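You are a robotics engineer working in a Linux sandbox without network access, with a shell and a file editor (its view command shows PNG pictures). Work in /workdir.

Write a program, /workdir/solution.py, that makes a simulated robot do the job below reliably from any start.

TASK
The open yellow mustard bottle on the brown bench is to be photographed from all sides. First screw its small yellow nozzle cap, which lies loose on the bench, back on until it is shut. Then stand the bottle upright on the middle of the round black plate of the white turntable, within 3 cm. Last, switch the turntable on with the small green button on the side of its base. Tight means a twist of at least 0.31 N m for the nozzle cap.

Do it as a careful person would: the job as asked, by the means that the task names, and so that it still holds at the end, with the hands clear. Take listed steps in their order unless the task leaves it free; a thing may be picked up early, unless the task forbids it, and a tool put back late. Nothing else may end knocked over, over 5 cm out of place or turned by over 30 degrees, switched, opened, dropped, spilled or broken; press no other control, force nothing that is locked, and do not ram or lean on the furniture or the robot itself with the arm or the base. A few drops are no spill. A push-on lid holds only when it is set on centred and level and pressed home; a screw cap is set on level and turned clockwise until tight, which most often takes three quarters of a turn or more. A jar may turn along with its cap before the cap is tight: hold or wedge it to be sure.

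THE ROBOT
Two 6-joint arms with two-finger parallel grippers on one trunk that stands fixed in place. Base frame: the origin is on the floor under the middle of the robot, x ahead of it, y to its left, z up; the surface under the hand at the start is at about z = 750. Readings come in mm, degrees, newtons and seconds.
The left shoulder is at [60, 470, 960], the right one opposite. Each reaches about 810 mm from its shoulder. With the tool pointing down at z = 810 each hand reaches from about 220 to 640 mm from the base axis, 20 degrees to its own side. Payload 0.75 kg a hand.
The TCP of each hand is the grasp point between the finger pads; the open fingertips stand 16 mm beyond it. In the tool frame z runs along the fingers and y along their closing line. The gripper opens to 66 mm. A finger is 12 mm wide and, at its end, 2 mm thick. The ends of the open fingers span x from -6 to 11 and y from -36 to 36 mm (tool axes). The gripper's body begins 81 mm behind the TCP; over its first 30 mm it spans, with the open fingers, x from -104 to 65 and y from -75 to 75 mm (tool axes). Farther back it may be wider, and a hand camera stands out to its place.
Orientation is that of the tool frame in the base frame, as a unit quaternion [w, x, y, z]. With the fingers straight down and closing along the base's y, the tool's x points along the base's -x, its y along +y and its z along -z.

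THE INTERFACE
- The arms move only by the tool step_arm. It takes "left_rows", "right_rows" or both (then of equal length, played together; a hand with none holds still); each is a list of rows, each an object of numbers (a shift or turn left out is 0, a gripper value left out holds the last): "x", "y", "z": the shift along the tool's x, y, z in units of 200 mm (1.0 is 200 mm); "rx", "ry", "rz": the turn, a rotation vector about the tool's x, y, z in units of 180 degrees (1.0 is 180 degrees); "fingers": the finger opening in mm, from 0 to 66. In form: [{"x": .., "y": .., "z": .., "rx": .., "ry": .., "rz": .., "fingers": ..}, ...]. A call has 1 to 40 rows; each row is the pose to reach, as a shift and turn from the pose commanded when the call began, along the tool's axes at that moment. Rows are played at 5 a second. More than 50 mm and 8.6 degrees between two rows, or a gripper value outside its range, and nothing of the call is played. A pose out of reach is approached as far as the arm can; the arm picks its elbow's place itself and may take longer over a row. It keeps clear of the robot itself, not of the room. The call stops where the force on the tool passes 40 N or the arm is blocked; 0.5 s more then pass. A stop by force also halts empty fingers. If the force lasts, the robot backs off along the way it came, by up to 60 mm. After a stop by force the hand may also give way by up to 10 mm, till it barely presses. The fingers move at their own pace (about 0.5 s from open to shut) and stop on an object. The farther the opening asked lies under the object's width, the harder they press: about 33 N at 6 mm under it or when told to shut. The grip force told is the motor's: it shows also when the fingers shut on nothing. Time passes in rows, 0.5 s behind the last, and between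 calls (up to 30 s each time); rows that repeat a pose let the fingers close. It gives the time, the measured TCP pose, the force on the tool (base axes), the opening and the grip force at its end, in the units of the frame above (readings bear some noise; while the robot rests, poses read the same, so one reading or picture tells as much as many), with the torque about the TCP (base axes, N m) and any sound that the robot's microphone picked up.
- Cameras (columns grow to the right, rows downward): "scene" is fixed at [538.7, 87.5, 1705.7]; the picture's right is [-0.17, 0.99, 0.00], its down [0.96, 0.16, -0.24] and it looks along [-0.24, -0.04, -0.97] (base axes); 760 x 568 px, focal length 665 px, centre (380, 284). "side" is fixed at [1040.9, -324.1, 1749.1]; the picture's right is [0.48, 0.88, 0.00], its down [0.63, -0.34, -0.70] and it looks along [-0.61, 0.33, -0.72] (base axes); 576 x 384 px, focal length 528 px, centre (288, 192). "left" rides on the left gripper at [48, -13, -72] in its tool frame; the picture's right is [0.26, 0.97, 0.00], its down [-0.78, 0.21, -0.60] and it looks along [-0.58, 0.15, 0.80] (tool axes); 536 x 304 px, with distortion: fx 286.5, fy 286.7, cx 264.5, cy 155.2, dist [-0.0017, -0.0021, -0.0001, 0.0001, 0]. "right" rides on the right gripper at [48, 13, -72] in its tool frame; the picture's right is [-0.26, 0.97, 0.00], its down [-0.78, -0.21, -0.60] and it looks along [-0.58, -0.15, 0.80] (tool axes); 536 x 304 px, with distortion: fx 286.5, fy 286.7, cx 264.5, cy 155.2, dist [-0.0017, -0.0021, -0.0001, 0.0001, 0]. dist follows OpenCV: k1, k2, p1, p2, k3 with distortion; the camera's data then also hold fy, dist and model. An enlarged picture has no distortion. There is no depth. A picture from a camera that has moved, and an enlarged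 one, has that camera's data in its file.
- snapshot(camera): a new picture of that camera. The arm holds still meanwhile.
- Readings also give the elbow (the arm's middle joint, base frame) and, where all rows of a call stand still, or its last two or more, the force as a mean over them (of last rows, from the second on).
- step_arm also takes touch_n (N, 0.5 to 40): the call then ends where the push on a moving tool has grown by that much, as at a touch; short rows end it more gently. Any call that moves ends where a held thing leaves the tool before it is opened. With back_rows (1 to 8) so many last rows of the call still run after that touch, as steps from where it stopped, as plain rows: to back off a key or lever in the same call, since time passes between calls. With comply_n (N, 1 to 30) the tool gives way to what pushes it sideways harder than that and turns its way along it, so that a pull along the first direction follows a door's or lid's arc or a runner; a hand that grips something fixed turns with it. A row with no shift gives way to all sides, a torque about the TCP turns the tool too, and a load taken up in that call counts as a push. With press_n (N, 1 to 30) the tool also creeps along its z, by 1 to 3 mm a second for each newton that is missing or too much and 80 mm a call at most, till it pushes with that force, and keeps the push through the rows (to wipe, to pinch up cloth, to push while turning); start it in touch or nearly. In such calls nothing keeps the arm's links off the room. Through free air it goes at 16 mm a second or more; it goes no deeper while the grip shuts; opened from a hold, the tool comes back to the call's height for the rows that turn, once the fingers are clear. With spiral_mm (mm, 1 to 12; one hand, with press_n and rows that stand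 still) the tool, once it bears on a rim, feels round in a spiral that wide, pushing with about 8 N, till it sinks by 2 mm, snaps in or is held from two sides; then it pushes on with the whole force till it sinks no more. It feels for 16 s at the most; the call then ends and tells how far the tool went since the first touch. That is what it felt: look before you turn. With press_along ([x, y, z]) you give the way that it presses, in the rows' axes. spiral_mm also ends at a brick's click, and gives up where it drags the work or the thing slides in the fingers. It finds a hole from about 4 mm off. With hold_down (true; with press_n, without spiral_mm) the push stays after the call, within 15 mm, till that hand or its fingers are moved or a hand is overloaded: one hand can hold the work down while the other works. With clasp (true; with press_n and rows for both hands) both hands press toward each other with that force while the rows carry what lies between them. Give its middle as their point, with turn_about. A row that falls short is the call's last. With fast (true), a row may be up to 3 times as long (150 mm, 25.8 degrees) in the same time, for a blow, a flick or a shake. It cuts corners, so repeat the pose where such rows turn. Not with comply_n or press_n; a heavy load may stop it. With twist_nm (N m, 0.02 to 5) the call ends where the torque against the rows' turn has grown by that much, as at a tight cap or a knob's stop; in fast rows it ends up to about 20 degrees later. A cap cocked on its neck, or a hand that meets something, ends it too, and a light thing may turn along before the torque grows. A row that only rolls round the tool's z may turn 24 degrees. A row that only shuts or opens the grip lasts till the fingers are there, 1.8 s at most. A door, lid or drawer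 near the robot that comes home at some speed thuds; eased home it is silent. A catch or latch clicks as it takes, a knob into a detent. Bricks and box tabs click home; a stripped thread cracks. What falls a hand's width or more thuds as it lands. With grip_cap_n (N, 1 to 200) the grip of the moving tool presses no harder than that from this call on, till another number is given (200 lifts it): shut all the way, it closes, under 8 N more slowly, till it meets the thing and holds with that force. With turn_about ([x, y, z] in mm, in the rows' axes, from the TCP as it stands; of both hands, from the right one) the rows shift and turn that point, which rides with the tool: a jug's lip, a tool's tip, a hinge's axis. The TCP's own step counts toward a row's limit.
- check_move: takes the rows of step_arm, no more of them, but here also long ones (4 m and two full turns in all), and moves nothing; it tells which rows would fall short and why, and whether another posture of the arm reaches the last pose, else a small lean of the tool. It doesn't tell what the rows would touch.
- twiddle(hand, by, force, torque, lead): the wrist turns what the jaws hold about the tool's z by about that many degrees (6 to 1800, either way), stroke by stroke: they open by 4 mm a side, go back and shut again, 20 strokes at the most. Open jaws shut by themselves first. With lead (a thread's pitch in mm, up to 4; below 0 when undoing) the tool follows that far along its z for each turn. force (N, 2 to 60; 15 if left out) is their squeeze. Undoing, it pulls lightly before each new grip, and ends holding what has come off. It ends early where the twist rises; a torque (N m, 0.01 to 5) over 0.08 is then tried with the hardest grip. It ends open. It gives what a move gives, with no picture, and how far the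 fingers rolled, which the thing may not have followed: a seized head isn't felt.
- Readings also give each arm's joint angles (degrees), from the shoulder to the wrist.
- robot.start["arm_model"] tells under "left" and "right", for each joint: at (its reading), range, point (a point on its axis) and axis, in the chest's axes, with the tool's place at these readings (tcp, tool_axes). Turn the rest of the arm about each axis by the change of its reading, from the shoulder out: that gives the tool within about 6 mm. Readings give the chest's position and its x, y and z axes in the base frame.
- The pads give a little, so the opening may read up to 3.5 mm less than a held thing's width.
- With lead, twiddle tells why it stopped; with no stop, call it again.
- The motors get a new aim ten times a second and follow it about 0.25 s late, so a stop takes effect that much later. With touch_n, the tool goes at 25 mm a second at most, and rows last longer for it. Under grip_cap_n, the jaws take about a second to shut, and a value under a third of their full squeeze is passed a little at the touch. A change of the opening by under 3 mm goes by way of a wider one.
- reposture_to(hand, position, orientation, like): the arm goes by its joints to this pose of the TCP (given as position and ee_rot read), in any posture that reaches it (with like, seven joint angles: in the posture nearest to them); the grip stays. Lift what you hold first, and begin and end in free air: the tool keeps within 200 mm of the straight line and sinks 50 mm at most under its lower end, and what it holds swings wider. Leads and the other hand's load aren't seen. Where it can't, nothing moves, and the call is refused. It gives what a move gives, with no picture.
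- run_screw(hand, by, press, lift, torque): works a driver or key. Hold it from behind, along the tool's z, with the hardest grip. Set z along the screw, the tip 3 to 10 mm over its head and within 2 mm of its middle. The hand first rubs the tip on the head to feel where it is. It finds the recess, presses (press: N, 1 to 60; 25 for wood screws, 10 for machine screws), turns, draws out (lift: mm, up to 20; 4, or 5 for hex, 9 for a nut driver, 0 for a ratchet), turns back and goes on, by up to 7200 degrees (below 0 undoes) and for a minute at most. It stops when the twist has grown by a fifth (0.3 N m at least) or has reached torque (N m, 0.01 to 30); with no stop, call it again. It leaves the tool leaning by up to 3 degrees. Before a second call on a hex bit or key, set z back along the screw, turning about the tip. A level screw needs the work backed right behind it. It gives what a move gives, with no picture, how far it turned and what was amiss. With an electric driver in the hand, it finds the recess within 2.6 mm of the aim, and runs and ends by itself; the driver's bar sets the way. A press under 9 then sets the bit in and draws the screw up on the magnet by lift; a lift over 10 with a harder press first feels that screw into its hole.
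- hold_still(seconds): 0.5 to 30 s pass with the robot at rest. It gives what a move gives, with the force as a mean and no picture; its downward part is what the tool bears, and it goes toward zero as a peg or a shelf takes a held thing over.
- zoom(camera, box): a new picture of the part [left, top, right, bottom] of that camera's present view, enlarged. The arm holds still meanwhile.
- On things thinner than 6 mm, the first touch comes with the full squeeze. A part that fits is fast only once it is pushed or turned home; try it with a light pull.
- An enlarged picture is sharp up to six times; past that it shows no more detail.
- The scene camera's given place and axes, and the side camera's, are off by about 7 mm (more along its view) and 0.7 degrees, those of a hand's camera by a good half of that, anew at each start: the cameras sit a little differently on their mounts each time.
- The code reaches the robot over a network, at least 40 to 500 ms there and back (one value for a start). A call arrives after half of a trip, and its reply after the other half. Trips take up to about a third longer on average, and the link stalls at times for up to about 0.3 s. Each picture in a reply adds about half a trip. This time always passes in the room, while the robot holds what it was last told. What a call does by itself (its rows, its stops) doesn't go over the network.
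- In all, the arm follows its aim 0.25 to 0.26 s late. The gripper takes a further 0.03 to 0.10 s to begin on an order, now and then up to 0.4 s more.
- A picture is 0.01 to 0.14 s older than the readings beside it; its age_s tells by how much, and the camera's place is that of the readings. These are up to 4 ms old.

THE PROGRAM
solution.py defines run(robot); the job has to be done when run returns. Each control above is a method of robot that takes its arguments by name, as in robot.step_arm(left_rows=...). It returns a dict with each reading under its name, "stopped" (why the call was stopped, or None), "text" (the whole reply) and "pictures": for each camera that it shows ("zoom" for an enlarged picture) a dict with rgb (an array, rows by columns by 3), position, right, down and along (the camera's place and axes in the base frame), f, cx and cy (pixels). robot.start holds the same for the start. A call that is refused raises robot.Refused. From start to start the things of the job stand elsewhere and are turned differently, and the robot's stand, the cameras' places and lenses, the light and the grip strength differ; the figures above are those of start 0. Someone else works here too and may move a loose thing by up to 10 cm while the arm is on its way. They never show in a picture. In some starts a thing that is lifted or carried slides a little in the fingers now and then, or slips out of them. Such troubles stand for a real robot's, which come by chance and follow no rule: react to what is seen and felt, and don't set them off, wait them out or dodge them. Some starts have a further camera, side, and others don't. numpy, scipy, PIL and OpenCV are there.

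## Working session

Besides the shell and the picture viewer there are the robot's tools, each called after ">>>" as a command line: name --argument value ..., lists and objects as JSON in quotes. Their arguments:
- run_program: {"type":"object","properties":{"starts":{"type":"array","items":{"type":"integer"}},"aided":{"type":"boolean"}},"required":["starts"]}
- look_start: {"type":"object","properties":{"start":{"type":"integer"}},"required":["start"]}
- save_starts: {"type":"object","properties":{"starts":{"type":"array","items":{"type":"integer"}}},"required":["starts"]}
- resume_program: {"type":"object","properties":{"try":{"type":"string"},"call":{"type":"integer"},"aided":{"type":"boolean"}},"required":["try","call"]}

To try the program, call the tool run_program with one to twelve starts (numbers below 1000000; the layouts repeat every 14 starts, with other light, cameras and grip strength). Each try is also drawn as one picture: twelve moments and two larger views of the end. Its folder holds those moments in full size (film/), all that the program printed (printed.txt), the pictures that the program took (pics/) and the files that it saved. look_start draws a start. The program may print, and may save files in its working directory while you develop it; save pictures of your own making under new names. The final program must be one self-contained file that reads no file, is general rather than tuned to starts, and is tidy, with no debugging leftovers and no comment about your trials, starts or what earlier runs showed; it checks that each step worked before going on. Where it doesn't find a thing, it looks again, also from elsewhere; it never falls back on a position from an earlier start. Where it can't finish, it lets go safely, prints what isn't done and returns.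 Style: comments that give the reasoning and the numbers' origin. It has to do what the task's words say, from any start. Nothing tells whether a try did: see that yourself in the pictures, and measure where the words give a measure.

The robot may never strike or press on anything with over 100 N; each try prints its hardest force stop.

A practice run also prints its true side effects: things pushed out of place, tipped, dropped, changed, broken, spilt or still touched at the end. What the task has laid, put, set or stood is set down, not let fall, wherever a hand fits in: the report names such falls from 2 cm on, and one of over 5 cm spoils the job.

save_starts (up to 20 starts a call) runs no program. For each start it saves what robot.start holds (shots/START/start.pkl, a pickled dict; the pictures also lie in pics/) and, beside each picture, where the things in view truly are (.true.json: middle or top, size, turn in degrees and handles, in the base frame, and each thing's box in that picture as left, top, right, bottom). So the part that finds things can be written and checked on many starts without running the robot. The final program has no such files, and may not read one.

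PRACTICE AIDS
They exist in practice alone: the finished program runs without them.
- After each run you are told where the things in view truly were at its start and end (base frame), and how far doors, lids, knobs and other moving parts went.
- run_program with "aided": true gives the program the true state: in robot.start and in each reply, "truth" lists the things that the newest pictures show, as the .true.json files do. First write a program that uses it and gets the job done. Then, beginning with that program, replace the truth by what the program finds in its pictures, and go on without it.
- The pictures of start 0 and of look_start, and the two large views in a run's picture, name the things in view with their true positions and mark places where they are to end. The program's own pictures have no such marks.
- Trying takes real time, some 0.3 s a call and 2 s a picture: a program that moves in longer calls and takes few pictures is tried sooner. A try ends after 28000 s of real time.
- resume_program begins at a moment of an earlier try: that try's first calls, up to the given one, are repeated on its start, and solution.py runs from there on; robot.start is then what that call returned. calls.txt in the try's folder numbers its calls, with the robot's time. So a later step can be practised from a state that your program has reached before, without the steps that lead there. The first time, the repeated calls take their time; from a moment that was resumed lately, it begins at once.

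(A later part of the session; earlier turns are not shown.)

```bash
cd /workdir && cat src/d_*.py
```

```text
# Both shapes were fitted to the things' outlines in pictures from all sides; z counts from the foot.
BOTTLE = Solid([(0, 42.4, 23.3, 2.86), (3, 44.3, 25.3, 2.86), (8, 45.3, 26.1, 2.86), (16, 45.6, 26.4, 2.86),
                (28, 45.3, 26.4, 2.86), (42, 43.7, 25.4, 2.86), (56, 41.9, 24.6, 2.86), (70, 41.6, 24.4, 2.87),
                (84, 43.3, 24.9, 2.87), (98, 45.1, 26.3, 2.81), (110, 44.6, 26.3, 2.76), (120, 43.3, 25.9, 2.72),
                (128, 40.9, 24.3, 2.72), (135, 36.8, 21.8, 2.72), (141, 29.1, 19.2, 2.33), (146, 22.0, 17.6, 2.0),
                (149, 18.0, 16.7, 2.0)], round_part((100, 15.4), (160, 15.4)))
CAP = Solid(round_part((0, 18.3), (10.8, 18.5), (11.8, 18.3)), round_part((10, 12.5), (16.5, 12.5)),
            round_part((10, 10.0), (20, 10.0), (23, 9.3), (26, 7.9), (29, 6.4), (33, 4.5), (34, 3.8)))
SEAT_DEPTH, SHUT_DEPTH = 5.0, 8.0  # how far the cap reaches down over the neck, set on and shut, as the hand camera sees it
SHUT_BOTTLE = Solid(*(part.T for part in BOTTLE.parts), *(part.T + (BOTTLE.height - SHUT_DEPTH, 0, 0, 0) for part in CAP.parts))
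PLATE_Z, PLATE_RADIUS = 797.0, 88.0
BASE_Z, BASE_HALF = 786.0, 95.0  # the turntable's square white base
BUTTON = np.array([-99.0, -58.0, -28.0])  # the middle of the button's face from that of the plate, x into the face
BUTTON_WIDTH, BUTTON_HEIGHT = 19.5, 15.0


def spread(across, height, lean, spin):
    """A pose's doubt: mm sideways and in height, degrees of lean and about the upright."""
    return np.array([across, across, height, lean, lean, spin], float)


def standing(place, heading=0.0, z=BENCH_Z):
    return np.array([place[0], place[1], z]), turn(2, heading)


def area(view, contour, z):
    """A blob's area in square mm, were it at that height."""
    return cv2.contourArea(contour) / view.scale(view.at_height(contour[:, 0].mean(0), z)) ** 2


def yellow_share(view, solid, pose):
    """How much of the solid's silhouette is yellow, of what is in the picture and not behind something black."""
    rng = np.random.default_rng(0)
    points = rng.uniform(-1, 1, (3000, 3)) * solid.radius + UP * solid.height / 2
    points = pose[0] + points[solid.distance(points) < -1] @ pose[1].T
    pixels = view.project(points[view.shows(points)])
    if len(pixels) < 10:
        return 0.0
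    mask = view.yellow.copy()
    for blob in blobs(mask, 30):  # label and glare count as bottle
        cv2.fillConvexPoly(mask, cv2.convexHull(blob), 1)
    yellow, light = sample(mask, pixels) > 0, sample(view.rgb, pixels).max(-1)
    seen = yellow | (light > 0.45 * np.median(light[yellow])) if yellow.any() else ~yellow
    return float(yellow[seen].mean())


def warm_share(view, solid, pose):
    """How much of the solid's silhouette may be yellow plastic in any light, from brown shade to sheen."""
    pixels = (np.indices((40, 24)).reshape(2, -1).T + 0.5) * view.size / (40, 24)
    red, green, blue = sample(view.rgb, pixels).T
    warm = ((blue < 0.62 * red) & (green < 1.05 * red)) | ((red > 235) & (blue < 0.9 * red))
    inside = solid.graze(pose, view.origin, view.rays(pixels)) < -0.05
    return (warm & inside).sum() / max(inside.sum(), 1)


def find_near(view, solid, guess, doubt):
    """The pose of a yellow thing near `guess`, or of the likeliest blob elsewhere, or None."""
    middle, found = solid.middle(guess), []
    size = (solid.radius * view.scale(middle)) ** 2
    for blob in blobs(view.yellow, 0.15 * size)[:3]:
        points, ray = outline(view, blob), view.rays(blob[:, 0].mean(0))
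        if len(points) < 25:
            continue
        on_ray = view.origin + ray * np.linalg.norm(middle - view.origin)
        for start in (guess, (guess[0] + on_ray - middle, guess[1])):
            (pose,), share = fit_outline(view, points, (solid, start, doubt), coarse=solid.radius / 7)
            sound = pose[1][2, 2] > np.cos(np.radians(15)) and abs(pose[0][2] - guess[0][2]) < 50
            if sound and share > 0.4 and yellow_share(view, solid, pose) > 0.7:
                found.append((share, pose))
    dfit(view, solid, found, guess, doubt)  # DEV
    return max(found, key=lambda fit: fit[0])[1] if found else None


def find_button(view, guess):
    """The pose of the green button's face, x pointing into it, near `guess`, or None. Its width tells its distance."""
    across, down = np.meshgrid(np.arange(-130, 130, 0.25), np.arange(60, -60, -0.25))
    plane = guess[0] + np.dstack([0 * across, across, down]) @ guess[1].T
    red, green, blue = cv2.GaussianBlur(sample(view.rgb, view.project(plane)), (0, 0), 1.5).transpose(2, 0, 1)
    # It has 1.4 times as much green as red or blue, the grey round it and the display 0.9 to 1.05 times.
    mask = (green > 1.15 * np.maximum(red, blue)) & view.shows(plane, 2)
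    for blob in blobs(mask.astype(np.uint8), 120 / 0.25**2):
        corners = cv2.boxPoints(cv2.minAreaRect(blob))
        low = corners[np.argsort(corners[:, 1])[2:]]  # the lower edge is the face's own; over the upper one its top shows
        width, area = np.linalg.norm(low[0] - low[1]) / 4, cv2.contourArea(blob) / 16
        if 14 < width < 30 and 0.65 < area / width**2 < 1.1 and cv2.contourArea(blob) > 0.85 * cv2.contourArea(corners):
            edge = sample(plane.astype(np.float32), low.mean(0)[None] + 0.5)[0]
            dbutton(view, width, area)  # DEV
            return view.origin + (edge - view.origin) * BUTTON_WIDTH / width + BUTTON_HEIGHT / 2 * UP, guess[1]
    return None


# ---------------------------------------------------------------- the hand cameras' mounts

def mount_error(views):
    """How far a hand camera truly sits from its given place, from the open fingers' edges; the views are in tool axes.

    Before a dark background the struts inside a finger can pass for its edges, so it takes more than one background.
    """
    # A fingertip's edges as a line of corners, measured in hand camera pictures: far side, end, near side.
    corners = np.array([(-5.1, 33, -9), (-0.8, 33, 16), (9.1, 33, 16), (9.0, 35, 16), (14.4, 39, -4)])
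    points, outward = [], []
    for side, first in product((-1, 1), (0, 1, 3)):
        ends = corners[first:first + 2] * (1, side, 1)
        points.append(ends[0] + np.linspace(0.15, 0.85, 10)[:, None] * (ends[1] - ends[0]))
        along = side * np.diff(views[0].project(ends), axis=0)[0]
        outward.append(np.tile(along[::-1] * (1, -1) / np.linalg.norm(along), (10, 1)))
    points, outward, error = np.concatenate(points), np.concatenate(outward), np.zeros(3)
    lights = [np.log(cv2.GaussianBlur(view.rgb.max(-1), (0, 0), 1.0) + 10) for view in views]
    for step, count, reach in ((1.2, 12, 3.0), (0.3, 6, 1.5)):  # out to 14 mm, over three times the stated error
        errors = error + step * (np.indices([2 * count + 1] * 3).reshape(3, -1).T - count)
        pixels = views[0].project(points - errors[:, None])
        contrasts = [sample(light, pixels + reach * outward) - sample(light, pixels - reach * outward) for light in lights]
        error = errors[np.clip(contrasts, -0.2, 0.5).mean((0, 2)).argmax()]
    return error


# ---------------------------------------------------------------- the bench from above

CELL = 2.0  # mm
GRID = np.stack(np.meshgrid(np.arange(180, 800, CELL), np.arange(-560, 560, CELL), indexing="ij"), axis=-1)


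def from_above(view, z):
    """The picture laid out on the level plane at that height, and where it has any content."""
    points = np.dstack([GRID, np.full(GRID.shape[:2], z)])
    return sample(view.rgb, view.project(points)), view.shows(points)


def disc(radius):
    size = 2 * int(radius / CELL) + 1
    return cv2.getStructuringElement(cv2.MORPH_ELLIPSE, (size, size))


def ring_points(centre, radius, z, count=72):
    angles = np.linspace(0, 2 * np.pi, count, endpoint=False)[:, None]
    radius = np.atleast_1d(radius)
    return np.stack([centre[0] + radius * np.cos(angles), centre[1] + radius * np.sin(angles), z + 0 * radius * angles], axis=-1)


def turntable_at(view, centre):
    """The pose of the plate's top, its x across one of the base's sides, if there is a turntable about there."""
    radii = PLATE_RADIUS + np.arange(-12, 12.1, 0.5)
    rays = ring_points(centre, radii, PLATE_Z)
    rise = np.gradient(cv2.GaussianBlur(np.log(sample(view.rgb[..., 0], view.project(rays)) + 10), (7, 1), 0), axis=1)
    edge = rays[np.arange(len(rays)), rise.argmax(1), :2]
    fit = least_squares(lambda c: np.linalg.norm(edge - c[:2], axis=1) - c[2], [*centre, PLATE_RADIUS], loss="cauchy")
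    if np.mean(abs(fit.fun) < 3) < 0.5 or abs(fit.x[2] - PLATE_RADIUS) > 7:
        return None
    # The base's corners are the only things round the plate that are bright in blue, at every 90 degrees.
    blue = sample(view.rgb[..., 2], view.project(ring_points(fit.x, np.arange(102, 122, 3.0), BASE_Z, 180))).mean(1)
    waves = np.fft.fft(blue)
    if abs(waves[4]) < 0.12 * abs(waves[0]):
        return None
    return standing(fit.x, wrap(-np.degrees(np.angle(waves[4])) / 4 - 45, 90), PLATE_Z)


def find_turntable(view):
    """The turntable at one of the likeliest dark discs, or None."""
    rgb, seen = from_above(view, PLATE_Z)
    # The plate is dark and both the base and the bench are bright in red.
    distance = np.hypot(*(np.indices((101, 101)) - 50)) * CELL
    inner, outer = abs(distance - PLATE_RADIUS + 12) < 4, abs(distance - PLATE_RADIUS - 7) < 4
    response = seen * cv2.filter2D(np.log(rgb[..., 0] + 10), -1, outer / outer.sum() - inner / inner.sum())
    for _ in range(6):  # the robot's own round feet and joints are dark discs too
        centre = GRID[np.unravel_index(response.argmax(), seen.shape)]
        plate = turntable_at(view, centre)
        if plate is not None:
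            return plate
        response[np.linalg.norm(GRID - centre, axis=-1) < 40] = 0
    return None


def find_bench(view):
    """The bench's outline (a convex contour in mm) and the spots of it that something hides."""
    rgb, seen = from_above(view, BENCH_Z)
    red, green, blue = cv2.GaussianBlur(rgb, (0, 0), 1.0).transpose(2, 0, 1) + 1
    # Wood has 0.6 to 0.8 as much green as red and under 0.6 as much blue; floor, robot and white cloth have more blue.
    brown = seen & (green > 0.5 * red) & (green < 0.87 * red) & (blue < 0.66 * red) & (red > 40)
    if brown.any():  # in warm light the floor passes for brown too, but the bench is most of it
        brown &= blue / red < np.percentile((blue / red)[brown], 35) + 0.11
    parts = blobs(cv2.morphologyEx(brown.astype(np.uint8), cv2.MORPH_OPEN, disc(10)), 20000 / CELL**2)
    if not parts:
        return None, np.empty((0, 2))
    hull = cv2.convexHull(np.concatenate(parts))
    inside = cv2.erode(cv2.fillConvexPoly(np.zeros(seen.shape, np.uint8), hull, 1), disc(8)) > 0
    other = cv2.morphologyEx((inside & seen & ~brown).astype(np.uint8), cv2.MORPH_OPEN, disc(8))
    return (GRID[0, 0] + CELL * hull[:, 0, ::-1]).astype(np.float32), GRID[::6, ::6][other[::6, ::6] > 0]


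def yellow_parts(view, mask, least, z):
    """The mask's blobs of at least that many square mm that lie over the bench's part of the room."""
    places = [(blob, view.at_height(blob[:, 0].mean(0) + 0.5, z)) for blob in blobs(mask, 30)]
    return [(blob, place) for blob, place in places
            if (place[:2] > GRID[0, 0]).all() and (place[:2] < GRID[-1, -1]).all() and area(view, blob, z) > least]


def find_bottle(view, solid, plate):
    """The pose of the bottle standing upright on the bench or on the plate, or None."""
    # From above it covers 4300 square mm, from any other side more.
    for blob, _ in yellow_parts(view, view.yellow, 2500, BENCH_Z + 95)[:3]:
        points, pixel = outline(view, blob), blob[:, 0].mean(0) + 0.5
        on_plate = np.linalg.norm((view.at_height(pixel, PLATE_Z + 95) - plate[0])[:2]) < PLATE_RADIUS
        floor = PLATE_Z if on_plate else BENCH_Z
        if len(points) < 30:
            continue
        place = view.at_height(pixel, floor + 95)
        for height, lean in ((0.1, 0.5), (10, 4)):  # as a fixed camera errs, and as one on a hand does
            fits = [fit_outline(view, points, (solid, standing(place, heading, floor), spread(30, height, lean, 30)))
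                    for heading in (0, 60, 120)]
            (pose,), share = max(fits, key=lambda fit: fit[1])
            if share > 0.5 and yellow_share(view, solid, pose) > 0.7:
                return standing(pose[0], heading_of(pose), floor)
    return None


def without(view, mask, solid, pose, margin):
    """The mask less the solid's silhouette, widened by that many mm."""
    pixels = np.stack([columns, rows], axis=1) + 0.5
    covered = view.f[0] * solid.graze(pose, view.origin, view.rays(pixels)) < margin * view.scale(solid.middle(pose))
    mask = mask.copy()
    mask[rows[covered], columns[covered]] = 0
    return cv2.morphologyEx(mask, cv2.MORPH_OPEN, np.ones((3, 3), np.uint8))


def find_cap(view, solid, bottle):
    """The pose of the cap standing on the bench beside that bottle, or None."""
    mask = without(view, view.yellow, solid, bottle, 3.0)
    # From above it covers 1075 square mm.
    for blob, place in yellow_parts(view, mask, 450, BENCH_Z + 12):
        points = outline(view, blob)
        if area(view, blob, BENCH_Z + 12) < 1800 and len(points) > 15:
            (pose,), share = fit_outline(view, points, (CAP, standing(place), spread(10, 0.1, 0.5, 0.1)), coarse=5)
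            if share > 0.5:
                return pose
    return None
```

```bash
cd /workdir && cat src/e_*.py
```

```text
# ---------------------------------------------------------------- planning

# The joints' ranges of the arm model, the elbow's from where the arm is straight.
RANGES = np.array([(-175, 175), (-104, 70), (CRANK, 178), (-175, 175), (-105, 126), (-175, 175)], float)
# The open hand as balls (tool x, y, z, radius): fingers, rail, camera, the bracket on its back, wrist.
HAND_BALLS = np.array([(4, 35, 10, 6), (4, -35, 10, 6), (4, 41, -20, 12), (4, -41, -20, 12), (4, 46, -52, 20),
                       (4, -46, -52, 20), (0, 56, -96, 23), (0, -56, -96, 23), (0, 0, -100, 30), (52, 0, -72, 22),
                       (-55, 0, -100, 22), (-92, 0, -105, 24), (0, 0, -150, 38), (0, 0, -200, 42)], float)
BOTTLE_BALLS = np.array([(x, 0, z, 27) for x in (-19, 19) for z in (22, 70, 115)], float)
PLATFORM_X, PLATFORM_Z = 175.0, 830.0  # the front edge of the robot's own platform, measured in the scene pictures
CLUTTER_Z = 870.0  # things of no known height are taken to be 12 cm high
TRAVEL_Z = 1060.0  # a swing sinks 50 mm at most and the hand reaches 70 mm under the TCP: this clears the bottle
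AMPLE = 45.0  # more margin than this (mm) is no better: hand and scene camera together are off by up to so much

HOLD_PITCH = 10.0  # so flat, the holding hand's bracket stays under and outside the other hand's camera
LOOK_BACK, LOOK_UP = 130.0, 35.0
SIGHT_BACK = 55.0  # from so far beside the bottle's axis, the right camera sees it from mouth to foot
CAP_GRIP = np.array([PAD_X, 0.0, 18.0])  # the cap's foot in tool axes: between the pads, 2 mm beyond the fingertips


def shifted(pose, shift):
    return pose[0] + shift, pose[1]


def aloft(pose, z=TRAVEL_Z):
    return np.r_[pose[0][:2], max(z, pose[0][2])], pose[1]


def backed(pose, back, up=0.0):
    """A hand's pose drawn back on the level, to the side its camera looks from, and raised."""
    ahead = np.cross(pose[1][:, 1], UP)
    return shifted(pose, up * UP - back * ahead / np.linalg.norm(ahead))


def facing(thing, heading):
    """The same upright thing, with its x turned to that heading about its own axis."""
    return thing[0], swing(UP, thing[1][:, 2]) @ turn(2, heading)


def neck(bottle, gap=0.0):
    """The bottle's pose, moved up its axis to that gap over its mouth."""
    return shifted(bottle, (BOTTLE.height + gap) * bottle[1][:, 2])


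def heading_of(pose):
    """The heading of a thing's x, or of a hand that closes sideways."""
    return bearing(pose[1][:, 1]) - 90


def bottle_grip(bottle, pitch):
    """The hand's pose across the bottle's narrow width, coming along the bottle's x."""
    axes = bottle[1] @ tool_axes(0, pitch)
    height = np.interp(pitch, (25, 55), (84, 104))  # at the waist; higher for a steep hand, whose body must clear the neck
    return bottle[0] + height * bottle[1][:, 2] + 4 * axes[:, 2], axes


def cap_grip(cap):
    axes = cap[1] @ tool_axes(0, 90)
    return cap[0] - axes @ CAP_GRIP, axes


def broadside(bottle):
    """The bottle's pose with its y turned away from the right shoulder; the bias leaves more of the wrist's roll for screwing."""
    away = bearing(bottle[0] - SHOULDER["right"]) + 20
    return facing(bottle, away - 90 + wrap(heading_of(bottle) + 90 - away, 180))


def over(bottle, gap):
    """The right hand's pose for the cap at that gap over the mouth, its camera looking along the bottle's y."""
    return cap_grip(facing(neck(bottle, gap), heading_of(bottle) + 90))


def gate(bottle):
    """Where the right hand comes down to the bottle from: at travel height, nearer to its shoulder for want of reach."""
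    position, axes = over(standing(bottle[0], heading_of(bottle)), 0)
    return aloft((position - 70 * level(bearing(position - SHOULDER["right"])), axes))


def button_touch(button, pitch):
    axes = button[1] @ tool_axes(0, pitch)
    return button[0] - axes @ (1.0, 0.0, 16.0), axes


def button_way_in(touch):
    look = backed(touch, 60, 70)
    return [aloft(look), look, backed(touch, 40, 25), backed(touch, 20), touch]


def way_in(grip):
    look = backed(grip, LOOK_BACK, LOOK_UP)
    return [aloft(look), look, backed(grip, 70), grip]


def cap_way_in(grip):
    look = backed(grip, 60, 130)
    return [aloft(look), look, backed(grip, 45, 35), shifted(grip, 20 * UP), grip]


def placed(balls, pose):
    return np.c_[pose[0] + balls[:, :3] @ pose[1].T, balls[:, 3]]


def clearance(balls, posts):
    """The least gap between the balls and the upright posts (x, y, top, radius) or the robot's platform."""
    aside = np.linalg.norm(balls[:, None, :2] - posts[:, :2], axis=2) - posts[:, 3]
    gaps = np.hypot(np.maximum(aside, 0), np.maximum(balls[:, 2:3] - posts[:, 2], 0)).min(1, initial=np.inf)
    platform = np.hypot(np.maximum(balls[:, 0] - PLATFORM_X, 0), np.maximum(balls[:, 2] - PLATFORM_Z, 0))
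    return (np.minimum(gaps, platform) - balls[:, 3]).min()


def strength(hand, pose):
    """The shoulder's margin for lifting the full bottle in this pose; 1 N m counts as 40 mm of reach."""
    q, wrist = inverse(hand, *pose), pose[0] - HAND * pose[1][:, 2] - SHOULDER[hand]
    out = level(bearing(wrist))
    levers = UPPER_ARM * np.sin(np.radians(q[1] + CRANK)), wrist @ out, (pose[0] - SHOULDER[hand]) @ out
    # Links and bottle as 0.8, 0.9 and 1.1 kg at elbow, wrist and TCP: the shoulder stalls at about 14 N m of that.
    return 40 * (13.9 - 9.81e-3 * np.dot((0.8, 0.9, 1.1), levers))


def best(options, margin):
    """The first option of the greatest margin(option, beat), and that margin."""
    choice, most = None, -np.inf
    for option in options:
        value = margin(option, most)
        if value > most:
            choice, most = option, value
    return choice, most


def fan(heading, step, widest):
    """Headings to either side of one, nearest first."""
    return sorted(heading + np.arange(-widest, widest + 1, step), key=lambda h: abs(h - heading))


def as_posts(balls):
    return np.c_[balls[:, :2], balls[:, 2] + balls[:, 3], balls[:, 3]]


class Layout:
    """What stands where, as the cameras saw it from afar; None for a thing that was not found."""

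    def __init__(self, shape, failed):
        self.shape = shape  # the bottle's, open or shut
        self.failed = failed  # hand and orientation of each approach that ended in a setback
        self.bottle = self.cap = self.plate = self.bench = None
        self.clutter, self.views = np.empty((0, 2)), []

    def add(self, view):
        """Look in this picture, and again in the earlier ones, for what is still missing; each find helps with the next."""
        self.views.append((view, find_turntable(view)))
        plates = [plate for _, plate in self.views if plate is not None]
        # Two cameras disagree by up to 25 mm, so bottle and plate come from one picture where they can.
        for view, plate in sorted(self.views, key=lambda seen: seen[1] is None):
            if plates and self.bottle is None:
                self.plate = plates[0] if plate is None else plate
                self.bottle = find_bottle(view, self.shape, self.plate)
        for view, _ in self.views:
            if self.bottle is not None and self.cap is None:
                self.cap = find_cap(view, self.shape, self.bottle)
        for view, _ in self.views:
            if self.missing() == "bench":
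                self.add_bench(view)

    def add_bench(self, view):
        """Whatever hides the bench and is not one of the job's things is clutter."""
        self.bench, spots = find_bench(view)
        rays = view.rays(view.project(np.c_[spots, np.full(len(spots), BENCH_Z)]))
        other = np.linalg.norm(spots - self.plate[0][:2], axis=1) > 165  # the base's corners lie 134 mm out, its shadow more
        for solid, pose in ((self.shape, self.bottle), (CAP, self.cap)):
            if pose is not None and len(spots):
                other &= solid.graze(pose, view.origin, rays) > 0.025  # 25 mm, a metre off
        self.clutter = spots[other]

    def missing(self):
        """The first thing that has not been found, or None."""
        things = {"turntable": self.plate, "upright bottle": self.bottle, "upright cap": self.cap, "bench": self.bench}
        if self.shape is SHUT_BOTTLE:
            del things["upright cap"]
        return next((name for name, thing in things.items() if thing is None), None)

    def posts(self, bottle=None, cap=None, turntable=True):
        """The clutter and the turntable as posts, with the bottle and the cap if their poses are given."""
        posts = [(x, y, CLUTTER_Z, 10) for x, y in self.clutter]
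        if turntable:
            posts.append((*self.plate[0][:2], PLATE_Z, PLATE_RADIUS))
            posts += [(*(self.plate[0] + self.plate[1] @ (x, y, 0))[:2], BASE_Z, 42) for x in (-58, 58) for y in (-58, 58)]
        if bottle is not None:
            posts += [(*(bottle[0] + x * bottle[1][:, 0])[:2], bottle[0][2] + self.shape.height, 27) for x in (-19, 19)]
        if cap is not None:
            posts.append((*cap[0][:2], cap[0][2] + CAP.height, 19))
        return np.array(posts).reshape(-1, 4)

    def ease(self, hand, poses, posts, load=None, beat=-np.inf, like=None):
        """The least margin, of reach, joint range and room, along straight moves through these poses.

        A degree counts as 2 mm. `load` is balls in tool axes. The wrist is pitched as it is in the pose `like`, or in the
        first one. The answer comes early once it is no more than `beat`.
        """
        balls = HAND_BALLS if load is None else np.r_[HAND_BALLS, load]
        q = alike(hand, poses[0], inverse(hand, *(like or poses[0])))
        # One failure may be chance. An approach that has failed again is left for when there is no other.
        failures = sum(name == hand and between(axes, poses[0][1]) < 12 for name, axes in self.failed)
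        least = AMPLE if failures < 2 else 2 / failures
        for start, end in zip(poses[:1] + poses, poses):
            for pose in path(start, end, 45, 15):
                before, q = q, alike(hand, pose, q)
                reach = UPPER_ARM + FOREARM - np.linalg.norm(pose[0] - HAND * pose[1][:, 2] - SHOULDER[hand])
                # A straight wrist is avoided like a joint's end, and so is any place where a joint has to whirl round.
                joints = min((q - RANGES[:, 0]).min(), (RANGES[:, 1] - q).min(), abs(q[4]), 75 - abs(q - before).max())
                least = min(least, reach, 2 * joints, clearance(placed(balls, pose), posts))
                if least <= beat:
                    return least
        return least

    def ends(self):
        """The bottle's pose with its x toward either end."""
        return [facing(self.bottle, heading_of(self.bottle) + flip) for flip in (0, 180)]

    def cap_pick(self, bottle):
        """The cap's pose, turned as the right hand best takes it while the left holds the bottle, and the margin."""
        if self.cap is None:
            return None, AMPLE
        posts = np.r_[self.posts(bottle), as_posts(placed(HAND_BALLS, bottle_grip(bottle, HOLD_PITCH)))]

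        def margin(cap, beat):
            grip = cap_grip(cap)
            return self.ease("right", cap_way_in(grip)[::-1] + [aloft(grip), grip], posts, beat=beat)

        return best([facing(self.cap, h) for h in fan(bearing(self.cap[0] - SHOULDER["right"]), 25, 125)], margin)

    def holding(self, bottle, beat=-np.inf):
        """The margin for the left hand to hold the bottle there, coming along its x, while the right works over it."""
        foot = min(cv2.pointPolygonTest(self.bench, tuple(map(float, ball[:2])), True) - 27
                   for ball in placed(BOTTLE_BALLS[::3], bottle))
        hold, broad = bottle_grip(bottle, HOLD_PITCH), broadside(bottle)
        work = [over(broad, 65), gate(broad), backed(over(broad, 85), SIGHT_BACK)]
        least = min(foot, strength("left", hold), self.ease("right", work, self.posts(), beat=beat))
        if least > beat:
            least = min(least, self.ease("left", way_in(hold)[::-1], self.posts(cap=self.cap), beat=beat))
        return least

    def capping(self):
        """The bottle's and the cap's poses, turned for capping it where it stands, and the margin."""
        bottle, margin = best(self.ends(), self.holding)
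        cap, cap_margin = self.cap_pick(bottle)
        return bottle, cap, min(margin, cap_margin)

    def workplaces(self):
        """The best places for capping the bottle, as (pose, margin)."""
        found = []
        for place in product(np.arange(290, 521, 20), np.arange(-260, 61, 20)):
            radial = bearing(place - SHOULDER["left"][:2])
            bottle, value = best([standing(place, h) for h in fan(radial, 15, 30)], self.holding)
            if value > 10:
                room = clearance(placed(BOTTLE_BALLS, bottle), self.posts(cap=self.cap))
                found.append((bottle, min(value, room, self.cap_pick(bottle)[1])))
        return sorted(found, key=lambda place: (-place[1], np.linalg.norm(place[0][0] - self.bottle[0])))[:40]

    def plate_places(self):
        """The plate's middle with the bottle turned any way, least turned from how the left arm would bring it first."""
        swept = bearing(self.plate[0] - SHOULDER["left"]) - bearing(self.bottle[0] - SHOULDER["left"])
        return [(standing(self.plate[0], h, PLATE_Z), AMPLE) for h in fan(heading_of(self.bottle) + swept, 15, 90)]

    def button_presses(self):
        """For each side of the base that a hand can reach, nearest the robot first: button pose, hand and pitch."""
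        posts, presses = self.posts(self.bottle, turntable=False), []
        for heading in fan(heading_of(self.plate), 90, 90):
            plate = facing(self.plate, heading)
            button = shifted(plate, plate[1] @ BUTTON)
            (hand, pitch), margin = best(product(("left", "right"), (55, 45, 62)), lambda option, beat: self.ease(
                option[0], button_way_in(button_touch(button, option[1]))[::-1], posts, beat=beat))
            if margin > 0:
                presses.append((button, hand, pitch))
        return presses

    def move_for(self, goals):
        """The easiest way to bring the bottle to one of the goals (pose, margin), and its margin.

        The way is a hand, its pitch, the bottle's pose, how far it is slid toward the hand, the lift and the goal.
        """
        others, everything = self.posts(cap=self.cap), self.posts(self.bottle, self.cap)
        pitches = (55, 70, 40, 25, 10) if self.shape is BOTTLE else (40, 25, 10)  # a steep hand would meet the nozzle
        grips = []
        for hand, pitch, start in product(("left", "right"), pitches, self.ends()):
            grip = bottle_grip(start, pitch)
            balls = placed(BOTTLE_BALLS, start)
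            load = np.c_[(balls[:, :3] - grip[0]) @ grip[1], balls[:, 3]]
            way = way_in(grip)[::-1]
            reached = min(self.ease(hand, way[:3], others), self.ease(hand, way[2:], everything, like=grip))
            # Far out the shoulder cannot lift the bottle, so the bench bears it for the first part of the way.
            slide, value = best((0, 40, 80, 120), lambda slide, _: min(
                reached, strength(hand, backed(grip, slide)),
                self.ease(hand, [backed(grip, slide / 2), backed(grip, slide)], others, load, like=grip) if slide else AMPLE))
            grips.append((hand, pitch, start, slide, load, value))

        def margin(option, beat):
            (hand, pitch, start, slide, load, grip_margin), (goal, goal_margin), lift = option
            cost = lift / 5  # carried low, it falls less far if it slips
            least, rise = min(grip_margin, goal_margin), goal[0][2] - start[0][2]
            if least - cost <= beat or lift < rise + 30:
                return -np.inf
            grip, last = bottle_grip(start, pitch), bottle_grip(goal, pitch)
            carried = [backed(grip, slide, lift), shifted(last, (lift - rise) * UP)]
            least = min(least, strength(hand, last))
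            # Low over the plate it is where it belongs, so only the hand's room counts for a move on the plate.
            for poses, balls in ((carried, load if start[0][2] < PLATE_Z else None), (carried[1:] + way_in(last)[::-1], None)):
                if least - cost > beat:
                    least = min(least, self.ease(hand, poses, others, balls, beat + cost, like=grip))
            return least - cost

        grips.sort(key=lambda grip: -grip[-1])
        goals = [(facing(goal, heading_of(goal) + flip), value) for goal, value in goals for flip in (0, 180)]
        option, value = best(product(grips, goals, (30, 90, 140)), margin)
        if option is None:
            return None, value
        grip, (goal, _), lift = option
        return (*grip[:4], lift, goal), value + lift / 5
```

```bash
cd /workdir && cat src/f_*.py src/dev.py
```

```text
# ---------------------------------------------------------------- a hand with its camera

OPEN = 66.0


def composed(outer, inner):
    return outer[0] + outer[1] @ inner[0], outer[1] @ inner[1]


def inverted(pose):
    return -pose[0] @ pose[1], pose[1].T


def apart(a, b):
    """The level distance between two poses."""
    return np.linalg.norm((a[0] - b[0])[:2])


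class Hand(Arm):
    """An arm steered by its own camera.

    The motors' readings are off by centimetres and degrees, but by nearly the same over a short way. So a thing is
    located in the frame of the readings, and located again at every step toward it.
    """

    def __init__(self, session, hand):
        super().__init__(session, hand)
        self.mount = None  # the camera's true place less its given one, in tool axes
        self.first_view = self.in_tool_axes(View(session.robot.start["pictures"][hand]))
        self.grip = None  # the opening at which the fingers closed on something
        self.way_out = []  # poses that lead clear of the things on the bench

    def look(self):
        return self.session.view(self.hand, self.pose[1] @ self.mount)

    def in_tool_axes(self, view):
        position, axes = self.pose
        view.origin, view.axes = (view.origin - position) @ axes, axes.T @ view.axes
        return view

    def locate(self, solid, guess, doubt):
        name, view = "cap" if solid is CAP else "bottle", self.look()
        pose = find_near(view, solid, guess, doubt)
        # Close up, glare and shadow can spoil the outline; an estimate from a step before stands if it is still all yellow.
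        if pose is None and doubt[0] < 10 and yellow_share(view, solid, guess) > 0.85:
            return guess
        if pose is None:
            raise Setback(f"the {self.hand} camera does not find the {name}")
        if apart(pose, guess) > 10 + 1.5 * doubt[0]:
            raise Setback(f"the {name} is no longer where it was")
        return pose

    def check_arrival(self, pose, stopped):
        dmove(self, pose, stopped)  # DEV
        if stopped:
            raise Setback(f"the {self.hand} arm was stopped: {stopped}")
        position, axes = self.pose
        if np.linalg.norm(position - pose[0]) > 35 or between(axes, pose[1]) > 10:
            raise Setback(f"the {self.hand} arm did not get where it was sent")

    def go(self, pose, **options):
        self.check_arrival(pose, self.move(*pose, **options))

    def swing_to(self, pose, like=None):
        """To a pose at travel height, with the wrist pitched as it will be in the pose `like`."""
        self.withdraw()
        for _ in range(3):  # the robot searches for its way by chance, and does not always find it
            stopped = self.repose(*pose, alike(self.hand, pose, inverse(self.hand, *(like or pose))))
            if not stopped or "nothing moved" not in stopped:
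                break
        self.check_arrival(pose, stopped)

    def withdraw(self):
        """Out from among the things and up to travel height."""
        while self.way_out:
            self.go(self.way_out.pop(0), step=20)
        if self.pose[0][2] < TRAVEL_Z - 30:
            self.move(*aloft(self.pose))

    def park(self):
        """Beside the bench, out of every fixed camera's way."""
        side = -SENSE[self.hand]
        pose = np.array([260.0, 520.0 * side, TRAVEL_Z + 20]), tool_axes(15 * side, 90)
        if np.linalg.norm(self.pose[0] - pose[0]) > 60:
            self.swing_to(pose)
        if self.mount is None:
            self.mount = mount_error([self.first_view, self.in_tool_axes(self.session.view(self.hand))])

    def toward(self, goal, seen, heading):
        """A goal found from a thing as seen, which truly stands upright at that heading.

        The wrist's errors turn the camera but hardly the way that the arm moves, so the way is turned back by them.
        """
        at = self.pose[0]
        return at + turn(2, heading) @ seen[1].T @ (goal[0] - at), goal[1]

    def steer(self, aim, within, degrees, tries=6):
        """Correct the pose until aim(), which looks, asks for less than `within` (mm, tool axes) and those degrees."""
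        for attempt in range(tries + 1):
            position, axes = aim()
            at, at_axes = self.pose
            miss, twist = (position - at) @ at_axes, to_rotvec(axes @ at_axes.T)
            dlog("     steer", miss, twist @ at_axes)  # DEV
            if (abs(miss) <= within).all() and np.linalg.norm(twist) <= degrees:
                return True
            if attempt == tries:
                return False
            if np.linalg.norm(miss) > 8:
                self.go((position, axes))
            else:
                # What is nearly right is left alone, so that the sticky shoulder is not jerked loose for it.
                self.nudge(at_axes @ np.where(abs(miss) > 0.5 * np.asarray(within), miss, 0), twist)

    def close(self, narrowest, widest, thing):
        opening = self.fingers(0)
        if not narrowest < opening < widest:
            self.fingers(OPEN)
            raise Setback(f"the {self.hand} fingers did not close on the {thing}")
        self.grip = opening

    @property
    def holds(self):
        return self.grip is not None and self.read("opening") > self.grip - 6

    def carry(self, pose, **options):
        self.go(pose, step=12, **options)
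        if not self.holds:
            raise Setback(f"the {self.hand} hand's load has slipped")

    def touch_down(self, most, push):
        """Sink until the command is `push` mm farther under the reading than in free air; False if it never is."""
        q = self.joints
        sinking = np.sign(wrap(inverse(self.hand, *shifted(self.pose, -5 * UP), q) - q))
        free = self.pose[0][2] - min(self.command[0][2], forward(self.hand, q + self.sag + sinking * self.band)[0][2])
        for _ in range(int((most + push + free - self.pose[0][2] + self.command[0][2]) / 6) + 1):
            stopped = self.nudge(-6 * UP)
            dlog("     down", self.pose[0], round(self.pose[0][2] - self.command[0][2] - free, 1), self.read("contact_force"), self.lag, stopped or "")  # DEV
            if stopped or self.pose[0][2] - self.command[0][2] > free + push:
                return True
        return False

    def let_go(self):
        """Open with the arm at ease, so that it does not spring."""
        self.bear(False)
        self.relax()
        self.fingers(OPEN)
        self.grip = None


# ---- dev helpers
import pickle
from PIL import Image
np.set_printoptions(suppress=True, linewidth=200, precision=1, legacy="1.25")
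DEV = {'n': 0, 'log': open('log.txt', 'w', buffering=1), 'calls': 0}
def dlog(*a): print(f"[{DEV['calls']}]", *a, file=DEV['log'])
def dstart(job):
    s = job.session; DEV['aided'] = 'truth' in s.robot.start; call = s.call
    def counted(control, **k):
        o = call(control, **k); DEV['calls'] += 1
        ex = [l for l in o['text'].split('\n') if l.strip() and not l.startswith(('left', 'right', 'chest', 'time', 'truth', 'It is', 'picture'))]
        ex = [l for l in ex if not l.startswith('stops so far')]
        if ex and control != 'snapshot' and control != 'zoom': dlog('   TEXT', control, ' | '.join(ex)[:300])
        if 'pictures' in o and o['pictures']: DEV['last'] = o
        return o
    s.call = counted
def dmove(a, pose, stopped):
    dlog('   mv', a.hand[0], a.pose[0], 'err', a.pose[0] - pose[0], to_rotvec(a.pose[1] @ pose[1].T), 'q', np.round(a.joints).astype(int), a.read('opening'), stopped or '')
def dtruth(s, tag, show=('nozzle cap', 'mustard bottle')):
    if not DEV['aided']: return dlog('  ', tag)
    T = {}
    for cam in ('side', 'scene', 'right'):
        if cam in s.robot.start['pictures'] or cam != 'side':
            try: o = s.call('snapshot', camera=cam)
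            except Exception: continue
            for t in o.get('truth') or []: T.setdefault(t['name'], t)
            if all(n in T for n in show): break
    dlog('   T', tag, ' | '.join(f"{n[:3]} {T[n]['centre']} y{T[n]['yaw']} t{T[n]['tilt']}" for n in show if n in T), np.subtract(T[show[0]]['centre'], T[show[1]]['centre']) if all(n in T for n in show) else ''); return T
def ddraw(view, things, name, points=()):
    im = view.rgb.clip(0, 255).astype(np.uint8); a = np.radians(np.arange(0, 360, 8))
    for solid, pose in things:
        for part in solid.parts:
            for z, l, w, p in part.T[[0, len(part.T) // 2, -1]]:
                c, sn = np.cos(a), np.sin(a); P = np.c_[l * np.sign(c) * abs(c) ** (2 / p), w * np.sign(sn) * abs(sn) ** (2 / p), 0 * a + z]
                for u in view.project(pose[0] + P @ pose[1].T): cv2.circle(im, tuple(np.clip(u, -999, 9999).astype(int).tolist()), 0, (0, 0, 255))
    for u in points: cv2.circle(im, tuple(u.astype(int).tolist()), 0, (255, 0, 0))
    Image.fromarray(im).save(name)
def dfit(view, solid, found, guess, doubt):
    n = DEV['calls']; b = max(found, key=lambda f: f[0]) if found else None
    ddraw(view, [(solid, b[1])] if b else [], f'f{n:03d}.png')
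    pickle.dump({'pic': DEV['last']['pictures'], 'origin': view.origin, 'solid': [BOTTLE, CAP, SHUT_BOTTLE].index(solid), 'guess': guess, 'doubt': doubt, 'found': b}, open(f'f{n:03d}.pkl', 'wb'))
    dlog('    fit', 'cap' if solid is CAP else 'bottle', [round(float(f[0]), 2) for f in found], *((b[1][0], 'up', b[1][1][:2, 2] * 57.3, 'hd', round(heading_of(b[1]))) if b else ()))
def dfit2(view, things, share, points):
    n = DEV['calls']; ddraw(view, things, f'f{n:03d}.png', points); (_, c), (_, b) = things
    pickle.dump({'pic': DEV['last']['pictures'], 'origin': view.origin, 'poses': (c, b)}, open(f'f{n:03d}.pkl', 'wb'))
    neck = b[0] + 160 * b[1][:, 2]
    dlog('    fit2', round(float(share), 2), 'neck', neck, 'up', b[1][:2, 2] * 57.3, 'hd', round(heading_of(b)), 'cap-neck', c[0] - neck, 'capup', c[1][:2, 2] * 57.3, 'capmid-botmid', CAP.middle(c) - BOTTLE.middle(b))

def dbutton(view, width, area):
    n = DEV['calls']; Image.fromarray(view.rgb.clip(0, 255).astype(np.uint8)).save(f'f{n:03d}.png')
    dlog('    button w', round(float(width), 1), 'aspect', round(float(area / width ** 2), 2))
def dparts(s, tag=''):
    if not DEV['aided']: return
    T = {}
    for cam in ('left', 'scene'):
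        for t in s.call('snapshot', camera=cam).get('truth') or []: T.setdefault(t['name'], t)
    dlog('   T', tag, *[(n, T[n].get('centre'), T[n].get('now')) for n in ('turntable button', 'turntable plate') if n in T])
def dsurvey(view, L):
    n = DEV['calls']; ddraw(view, [(s, p) for s, p in ((L.shape, L.bottle), (CAP, L.cap)) if p is not None], f'f{n:03d}.png', view.project(np.c_[L.clutter, np.full(len(L.clutter), 750.)]))
    pickle.dump({'pic': DEV['last']['pictures'], 'origin': view.origin}, open(f'f{n:03d}.pkl', 'wb'))
    dlog('survey', *[None if p is None else (p[0].round(), round(heading_of(p))) for p in (L.bottle, L.cap, L.plate)], len(L.clutter))
```

```bash
cd /workdir && sed -n 1,250p src/g_*.py
```

```text
# ---------------------------------------------------------------- the job

TIGHT = 0.31  # N m
AMPLY_TIGHT = TIGHT + 0.24  # the wrist's friction makes single readings scatter by 0.1 N m
ON_CENTRE = 30.0  # mm
# What the fingers may read on the 37 mm cap (the bare neck has 31) and on the 49 to 53 mm of the bottle's body.
CAP_WIDTHS, BOTTLE_WIDTHS = (33, 41), (43, 58)


class Job:
    def __init__(self, robot):
        self.session = Session(robot)
        self.hands = {name: Hand(self.session, name) for name in ("left", "right")}
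        self.left, self.right = self.hands.values()
        self.cameras = [camera for camera in ("scene", "side") if camera in robot.start["pictures"]]
        self.seated = self.tight = self.centred = self.turning = False
        self.screwed = 0.0  # degrees since the cap was seated
        self.approach, self.failed = None, []  # hand and orientation of the newest approach, and of those that failed

    def come(self, hand, high, like=None):
        self.approach = hand.hand, high[1]
        hand.swing_to(high, like)

    # ------------------------------------------------------------ looking

    def views(self):
        """Pictures of the bench, as many as are asked for: from the fixed cameras, then from the hands."""
        for camera in self.cameras:
            yield self.session.view(camera)
        # Between its fingers a hand's camera sees a strip of the bench some 200 mm wide.
        for aside, hand in product((170.0, 70.0, 270.0), (self.right, self.left)):
            side = -SENSE[hand.hand]
            hand.swing_to((np.array([250.0, aside * side, TRAVEL_Z + 60]), tool_axes(-25 * side, 95)))
            view = hand.look()
            hand.park()
            yield view

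    def survey(self):
        for hand in (self.right, self.left):
            hand.park()
        layout = Layout(SHUT_BOTTLE if self.seated else BOTTLE, self.failed)
        for view in self.views():
            layout.add(view)
            dsurvey(view, layout)  # DEV
            if not layout.missing():
                break
        else:
            if layout.missing() == "upright cap":  # it may sit on the neck, where the right hand will look next
                self.seated = True
            raise Setback(f"no camera finds the {layout.missing()}")
        if layout.cap is not None and not self.tight:
            self.seated, layout.shape = False, BOTTLE
        return layout

    def turns(self, layout):
        """Whether the bottle has turned since that survey; switched on, the plate goes round once in 15 s."""
        for seconds in (1.0, 2.5):  # two waits, since the bottle looks the same after half a turn
            self.session.call("hold_still", seconds=seconds)
            turned = wrap(heading_of(self.survey().bottle) - heading_of(layout.bottle), 180)
            dlog("turned by", round(turned))  # DEV
            if abs(turned) > 12:
                return True
        return False

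    # ------------------------------------------------------------ the bottle

    def grasp_bottle(self, hand, shape, bottle, pitch):
        """Close the hand on the bottle, coming along its x; returns its pose in the frame of the hand's readings."""
        high, look, _, grip = way_in(bottle_grip(bottle, pitch))
        heading = heading_of(bottle)

        def goal(back, up=0.0):
            return hand.toward(backed(bottle_grip(bottle, pitch), back, up), bottle, heading)

        def aim(back, up=0.0, doubt=spread(6, 6, 2, 3)):
            nonlocal bottle
            bottle = hand.locate(shape, bottle, doubt)
            return goal(back, up)

        self.come(hand, high, grip)
        hand.go(look)
        hand.way_out = [look]
        hand.go(aim(100, 10, spread(30, 15, 4, 5)))
        hand.go(aim(70))
        if not hand.steer(lambda: aim(70), (8, 3, 8), 2.5):
            raise Setback("the hand does not line up with the bottle")
        hand.way_out = [goal(LOOK_BACK, LOOK_UP)]
        hand.go(goal(35), step=12)
        hand.go(aim(0, 0, spread(4, 3, 1, 1)), step=12)
        dtruth(self.session, "before closing")  # DEV
        hand.close(*BOTTLE_WIDTHS, "bottle")
        dtruth(self.session, f"closed {hand.grip}")  # DEV
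        return bottle

    def centre(self, hand, bottle):
        """Bring the held bottle, which is about there, over the plate's middle as a fixed camera sees the two."""
        # The readings' error changes by up to 25 mm on the way here, and somebody may have moved the turntable.
        for camera in self.cameras:
            view = self.session.view(camera)
            plate, seen = find_turntable(view), find_near(view, SHUT_BOTTLE, bottle, spread(25, 3, 1.5, 8))
            if plate is not None and seen is not None:
                miss = (plate[0] - SHUT_BOTTLE.middle(seen)) * (1, 1, 0)
                dlog("plate now", miss)  # DEV
                if 6 < np.linalg.norm(miss) < 130:
                    hand.carry(shifted(hand.pose, miss))
                return

    def move_bottle(self, layout, way):
        name, pitch, start, slide, lift, goal = way
        dlog("move", name, pitch, round(heading_of(start)), slide, lift, goal[0], round(heading_of(goal)))  # DEV
        hand = self.hands[name]
        seen = self.grasp_bottle(hand, layout.shape, start, pitch)
        grip, spin = hand.pose, turn(2, heading_of(goal) - heading_of(start))
        end = seen[0] + goal[0] - start[0] + spin @ (grip[0] - seen[0]), spin @ grip[1]
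        held, sunk = composed(inverted(grip), seen), 0.0

        def carry(pose, most=np.inf):
            """In short stretches, the hand raised by as much as its camera sees the bottle sink in the fingers."""
            nonlocal sunk
            for stage in path(shifted(hand.pose, -sunk * UP), pose, 40, 20):
                hand.carry(shifted(stage, sunk * UP))
                view, firm = hand.look(), composed(hand.pose, held)
                now = find_near(view, layout.shape, shifted(firm, -sunk * UP), spread(3, 25, 4, 2))
                dlog("   in-hand", None if now is None else now[0] - firm[0], hand.read("opening"), round(100 * warm_share(view, layout.shape, firm)))  # DEV
                if now is not None:
                    drop = firm[0][2] - now[0][2]
                else:  # either in deep shade, or so far down that it hangs by its shoulder, 60 mm over the waist
                    drop = 0.0 if warm_share(view, layout.shape, firm) > 0.88 else 60.0
                if drop > most:
                    raise Setback("the bottle slides in the fingers")
                if drop > sunk + 6:  # so near, the fit is good to about 5 mm
                    sunk = drop
                    hand.carry(shifted(stage, sunk * UP))

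        try:
            for stage in path(grip, backed(grip, slide), 40, 20) if slide else ():
                hand.carry(stage, free=False)
            hand.bear(True)
            carry(backed(grip, slide, lift), most=20)  # farther, the fingers would be near its shoulder: better take it anew
            dtruth(self.session, "lifted")  # DEV
            hover = (lift - goal[0][2] + start[0][2]) * UP
            carry(shifted(end, hover))
            dtruth(self.session, "carried")  # DEV
            if goal[0][2] == PLATE_Z:
                self.centre(hand, shifted(goal, hover))
        except Setback:
            dtruth(self.session, "setback")  # DEV
            if hand.holds and hand.loaded and apart(hand.pose, backed(grip, slide)) > 20:
                carry(backed(grip, slide, lift))  # where it came from, there is room to stand it
            raise
        finally:
            if hand.read("opening") > 20:
                hand.touch_down(lift + 30, 14)
            dtruth(self.session, "down")  # DEV
            hand.let_go()
            hand.way_out = [backed(hand.pose, LOOK_BACK, LOOK_UP)]
            dtruth(self.session, "open")  # DEV

    # ------------------------------------------------------------ the cap

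    def sight(self, shape, bottle):
        """The bottle as the empty right hand sees it from its working posture; this tells how that hand truly leans."""
        hand = self.right
        self.come(hand, gate(bottle))
        hand.way_out = [gate(bottle)]
        for gap, doubt in ((85, spread(30, 15, 4, 5)), (55, spread(6, 6, 3, 3)), (35, spread(4, 4, 2, 2))):
            hand.go(backed(over(bottle, gap), SIGHT_BACK))
            bottle = hand.locate(shape, bottle, doubt)
        return bottle

    def grasp_cap(self, cap):
        """Close the right hand on the cap's skirt; returns the cap's pose in tool axes."""
        hand, heading = self.right, heading_of(cap)
        high, look, *_, grip = cap_way_in(cap_grip(cap))
        self.come(hand, high, grip)
        hand.go(look)
        cap = hand.locate(CAP, cap, spread(30, 15, 3, 0.1))

        def aim(up):
            nonlocal cap
            cap = facing(hand.locate(CAP, cap, spread(6, 6, 3, 0.1)), heading)
            return hand.toward(shifted(cap_grip(cap), up * UP), cap, heading)

        hand.go(backed(cap_grip(cap), 45, 40))
        hand.go(aim(22), step=15)
        hand.go(aim(0), step=8)
        hand.steer(lambda: aim(0), (1.5, 2.5, 2.2), 1.5)
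        hand.close(*CAP_WIDTHS, "cap")
        dtruth(self.session, f"closed {hand.grip}")  # DEV
        return composed(inverted(hand.pose), hand.locate(CAP, cap, spread(3, 3, 1, 0.1)))

    def see_both(self, cap, bottle, across, height):
        """The poses of cap and bottle, fitted to their joint outline in the right camera; the bottle's is off by so much."""
        view = self.right.look()
        points = np.concatenate([np.empty((0, 2))] + [outline(view, blob, 220) for blob in blobs(view.yellow, 400)[:3]])
        # The cap may have slid or tipped since the last look, and before a first look the bottle may have been moved.
        # Its foot is hidden, so its lean stays as it was sighted.
        shifts = [np.zeros(3)] + [28 * level(heading) for heading in range(0, 360, 60) if across > 10]
        fits = [fit_outline(view, points, (CAP, cap, spread(2, 5, 15, 0.1)),
                            (BOTTLE, shifted(bottle, shift), spread(across, height, 0.02, 2)), coarse=max(across, 6))
                for shift in shifts]
        (cap, bottle), share = max(fits, key=lambda fit: fit[1])
        dfit2(view, [(CAP, cap), (BOTTLE, bottle)], share, points)  # DEV
        if not share > 0.55 or min(yellow_share(view, BOTTLE, bottle), yellow_share(view, CAP, cap)) < 0.85:
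            raise Setback("the right camera does not find the cap over the bottle")
        return cap, bottle

    def seat_cap(self, held, bottle):
        """Set the held cap over the bottle's neck; returns the bottle's pose."""
        hand, heading = self.right, heading_of(bottle)

        def above(gap):
            axes = gate(bottle)[1]
            axes = swing(axes @ held[1][:, 2], bottle[1][:, 2]) @ axes
            return hand.toward((neck(bottle, gap)[0] - axes @ held[0], axes), bottle, heading)

        def see(across, height):
            """Look; returns the cap's foot from the mouth, in the bottle's axes."""
            nonlocal bottle, held
            if not hand.holds:
                raise Setback("the cap has slipped from the fingers")
            cap, bottle = self.see_both(composed(hand.pose, held), bottle, across, height)
            held = composed(inverted(hand.pose), cap)
            dlog("     held", held[0], held[1][:2, 2] * 57)  # DEV
            return (cap[0] - neck(bottle)[0]) @ bottle[1]

        def aim(gap, across, height):
            see(across, height)
            return above(gap)

        def seated():
            # On the rim the cap seems 1 mm down; much deeper than its seat, it would be beside the neck.
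            *aside, height = see(3, 1)
            return -SEAT_DEPTH - 4 < height < -SEAT_DEPTH + 1.7 and np.hypot(*aside) < 6

        self.come(hand, gate(bottle))
        hand.way_out = [over(bottle, 65), gate(bottle)]
        hand.go(above(65))
        hand.go(aim(40, 12, 3), step=12)
        for _ in range(3):
            hand.go(aim(20, 4, 2), step=8)
            hand.steer(lambda: aim(20, 4, 1), (2, 2, 6), 1.5)
            hand.go(above(8), step=6)
            hand.steer(lambda: aim(8, 3, 1), (1.2, 1.2, 5), 1.5)
            dtruth(self.session, "aligned")  # DEV
            hand.touch_down(25, 5)
            dtruth(self.session, "touched")  # DEV
            if seated():
```

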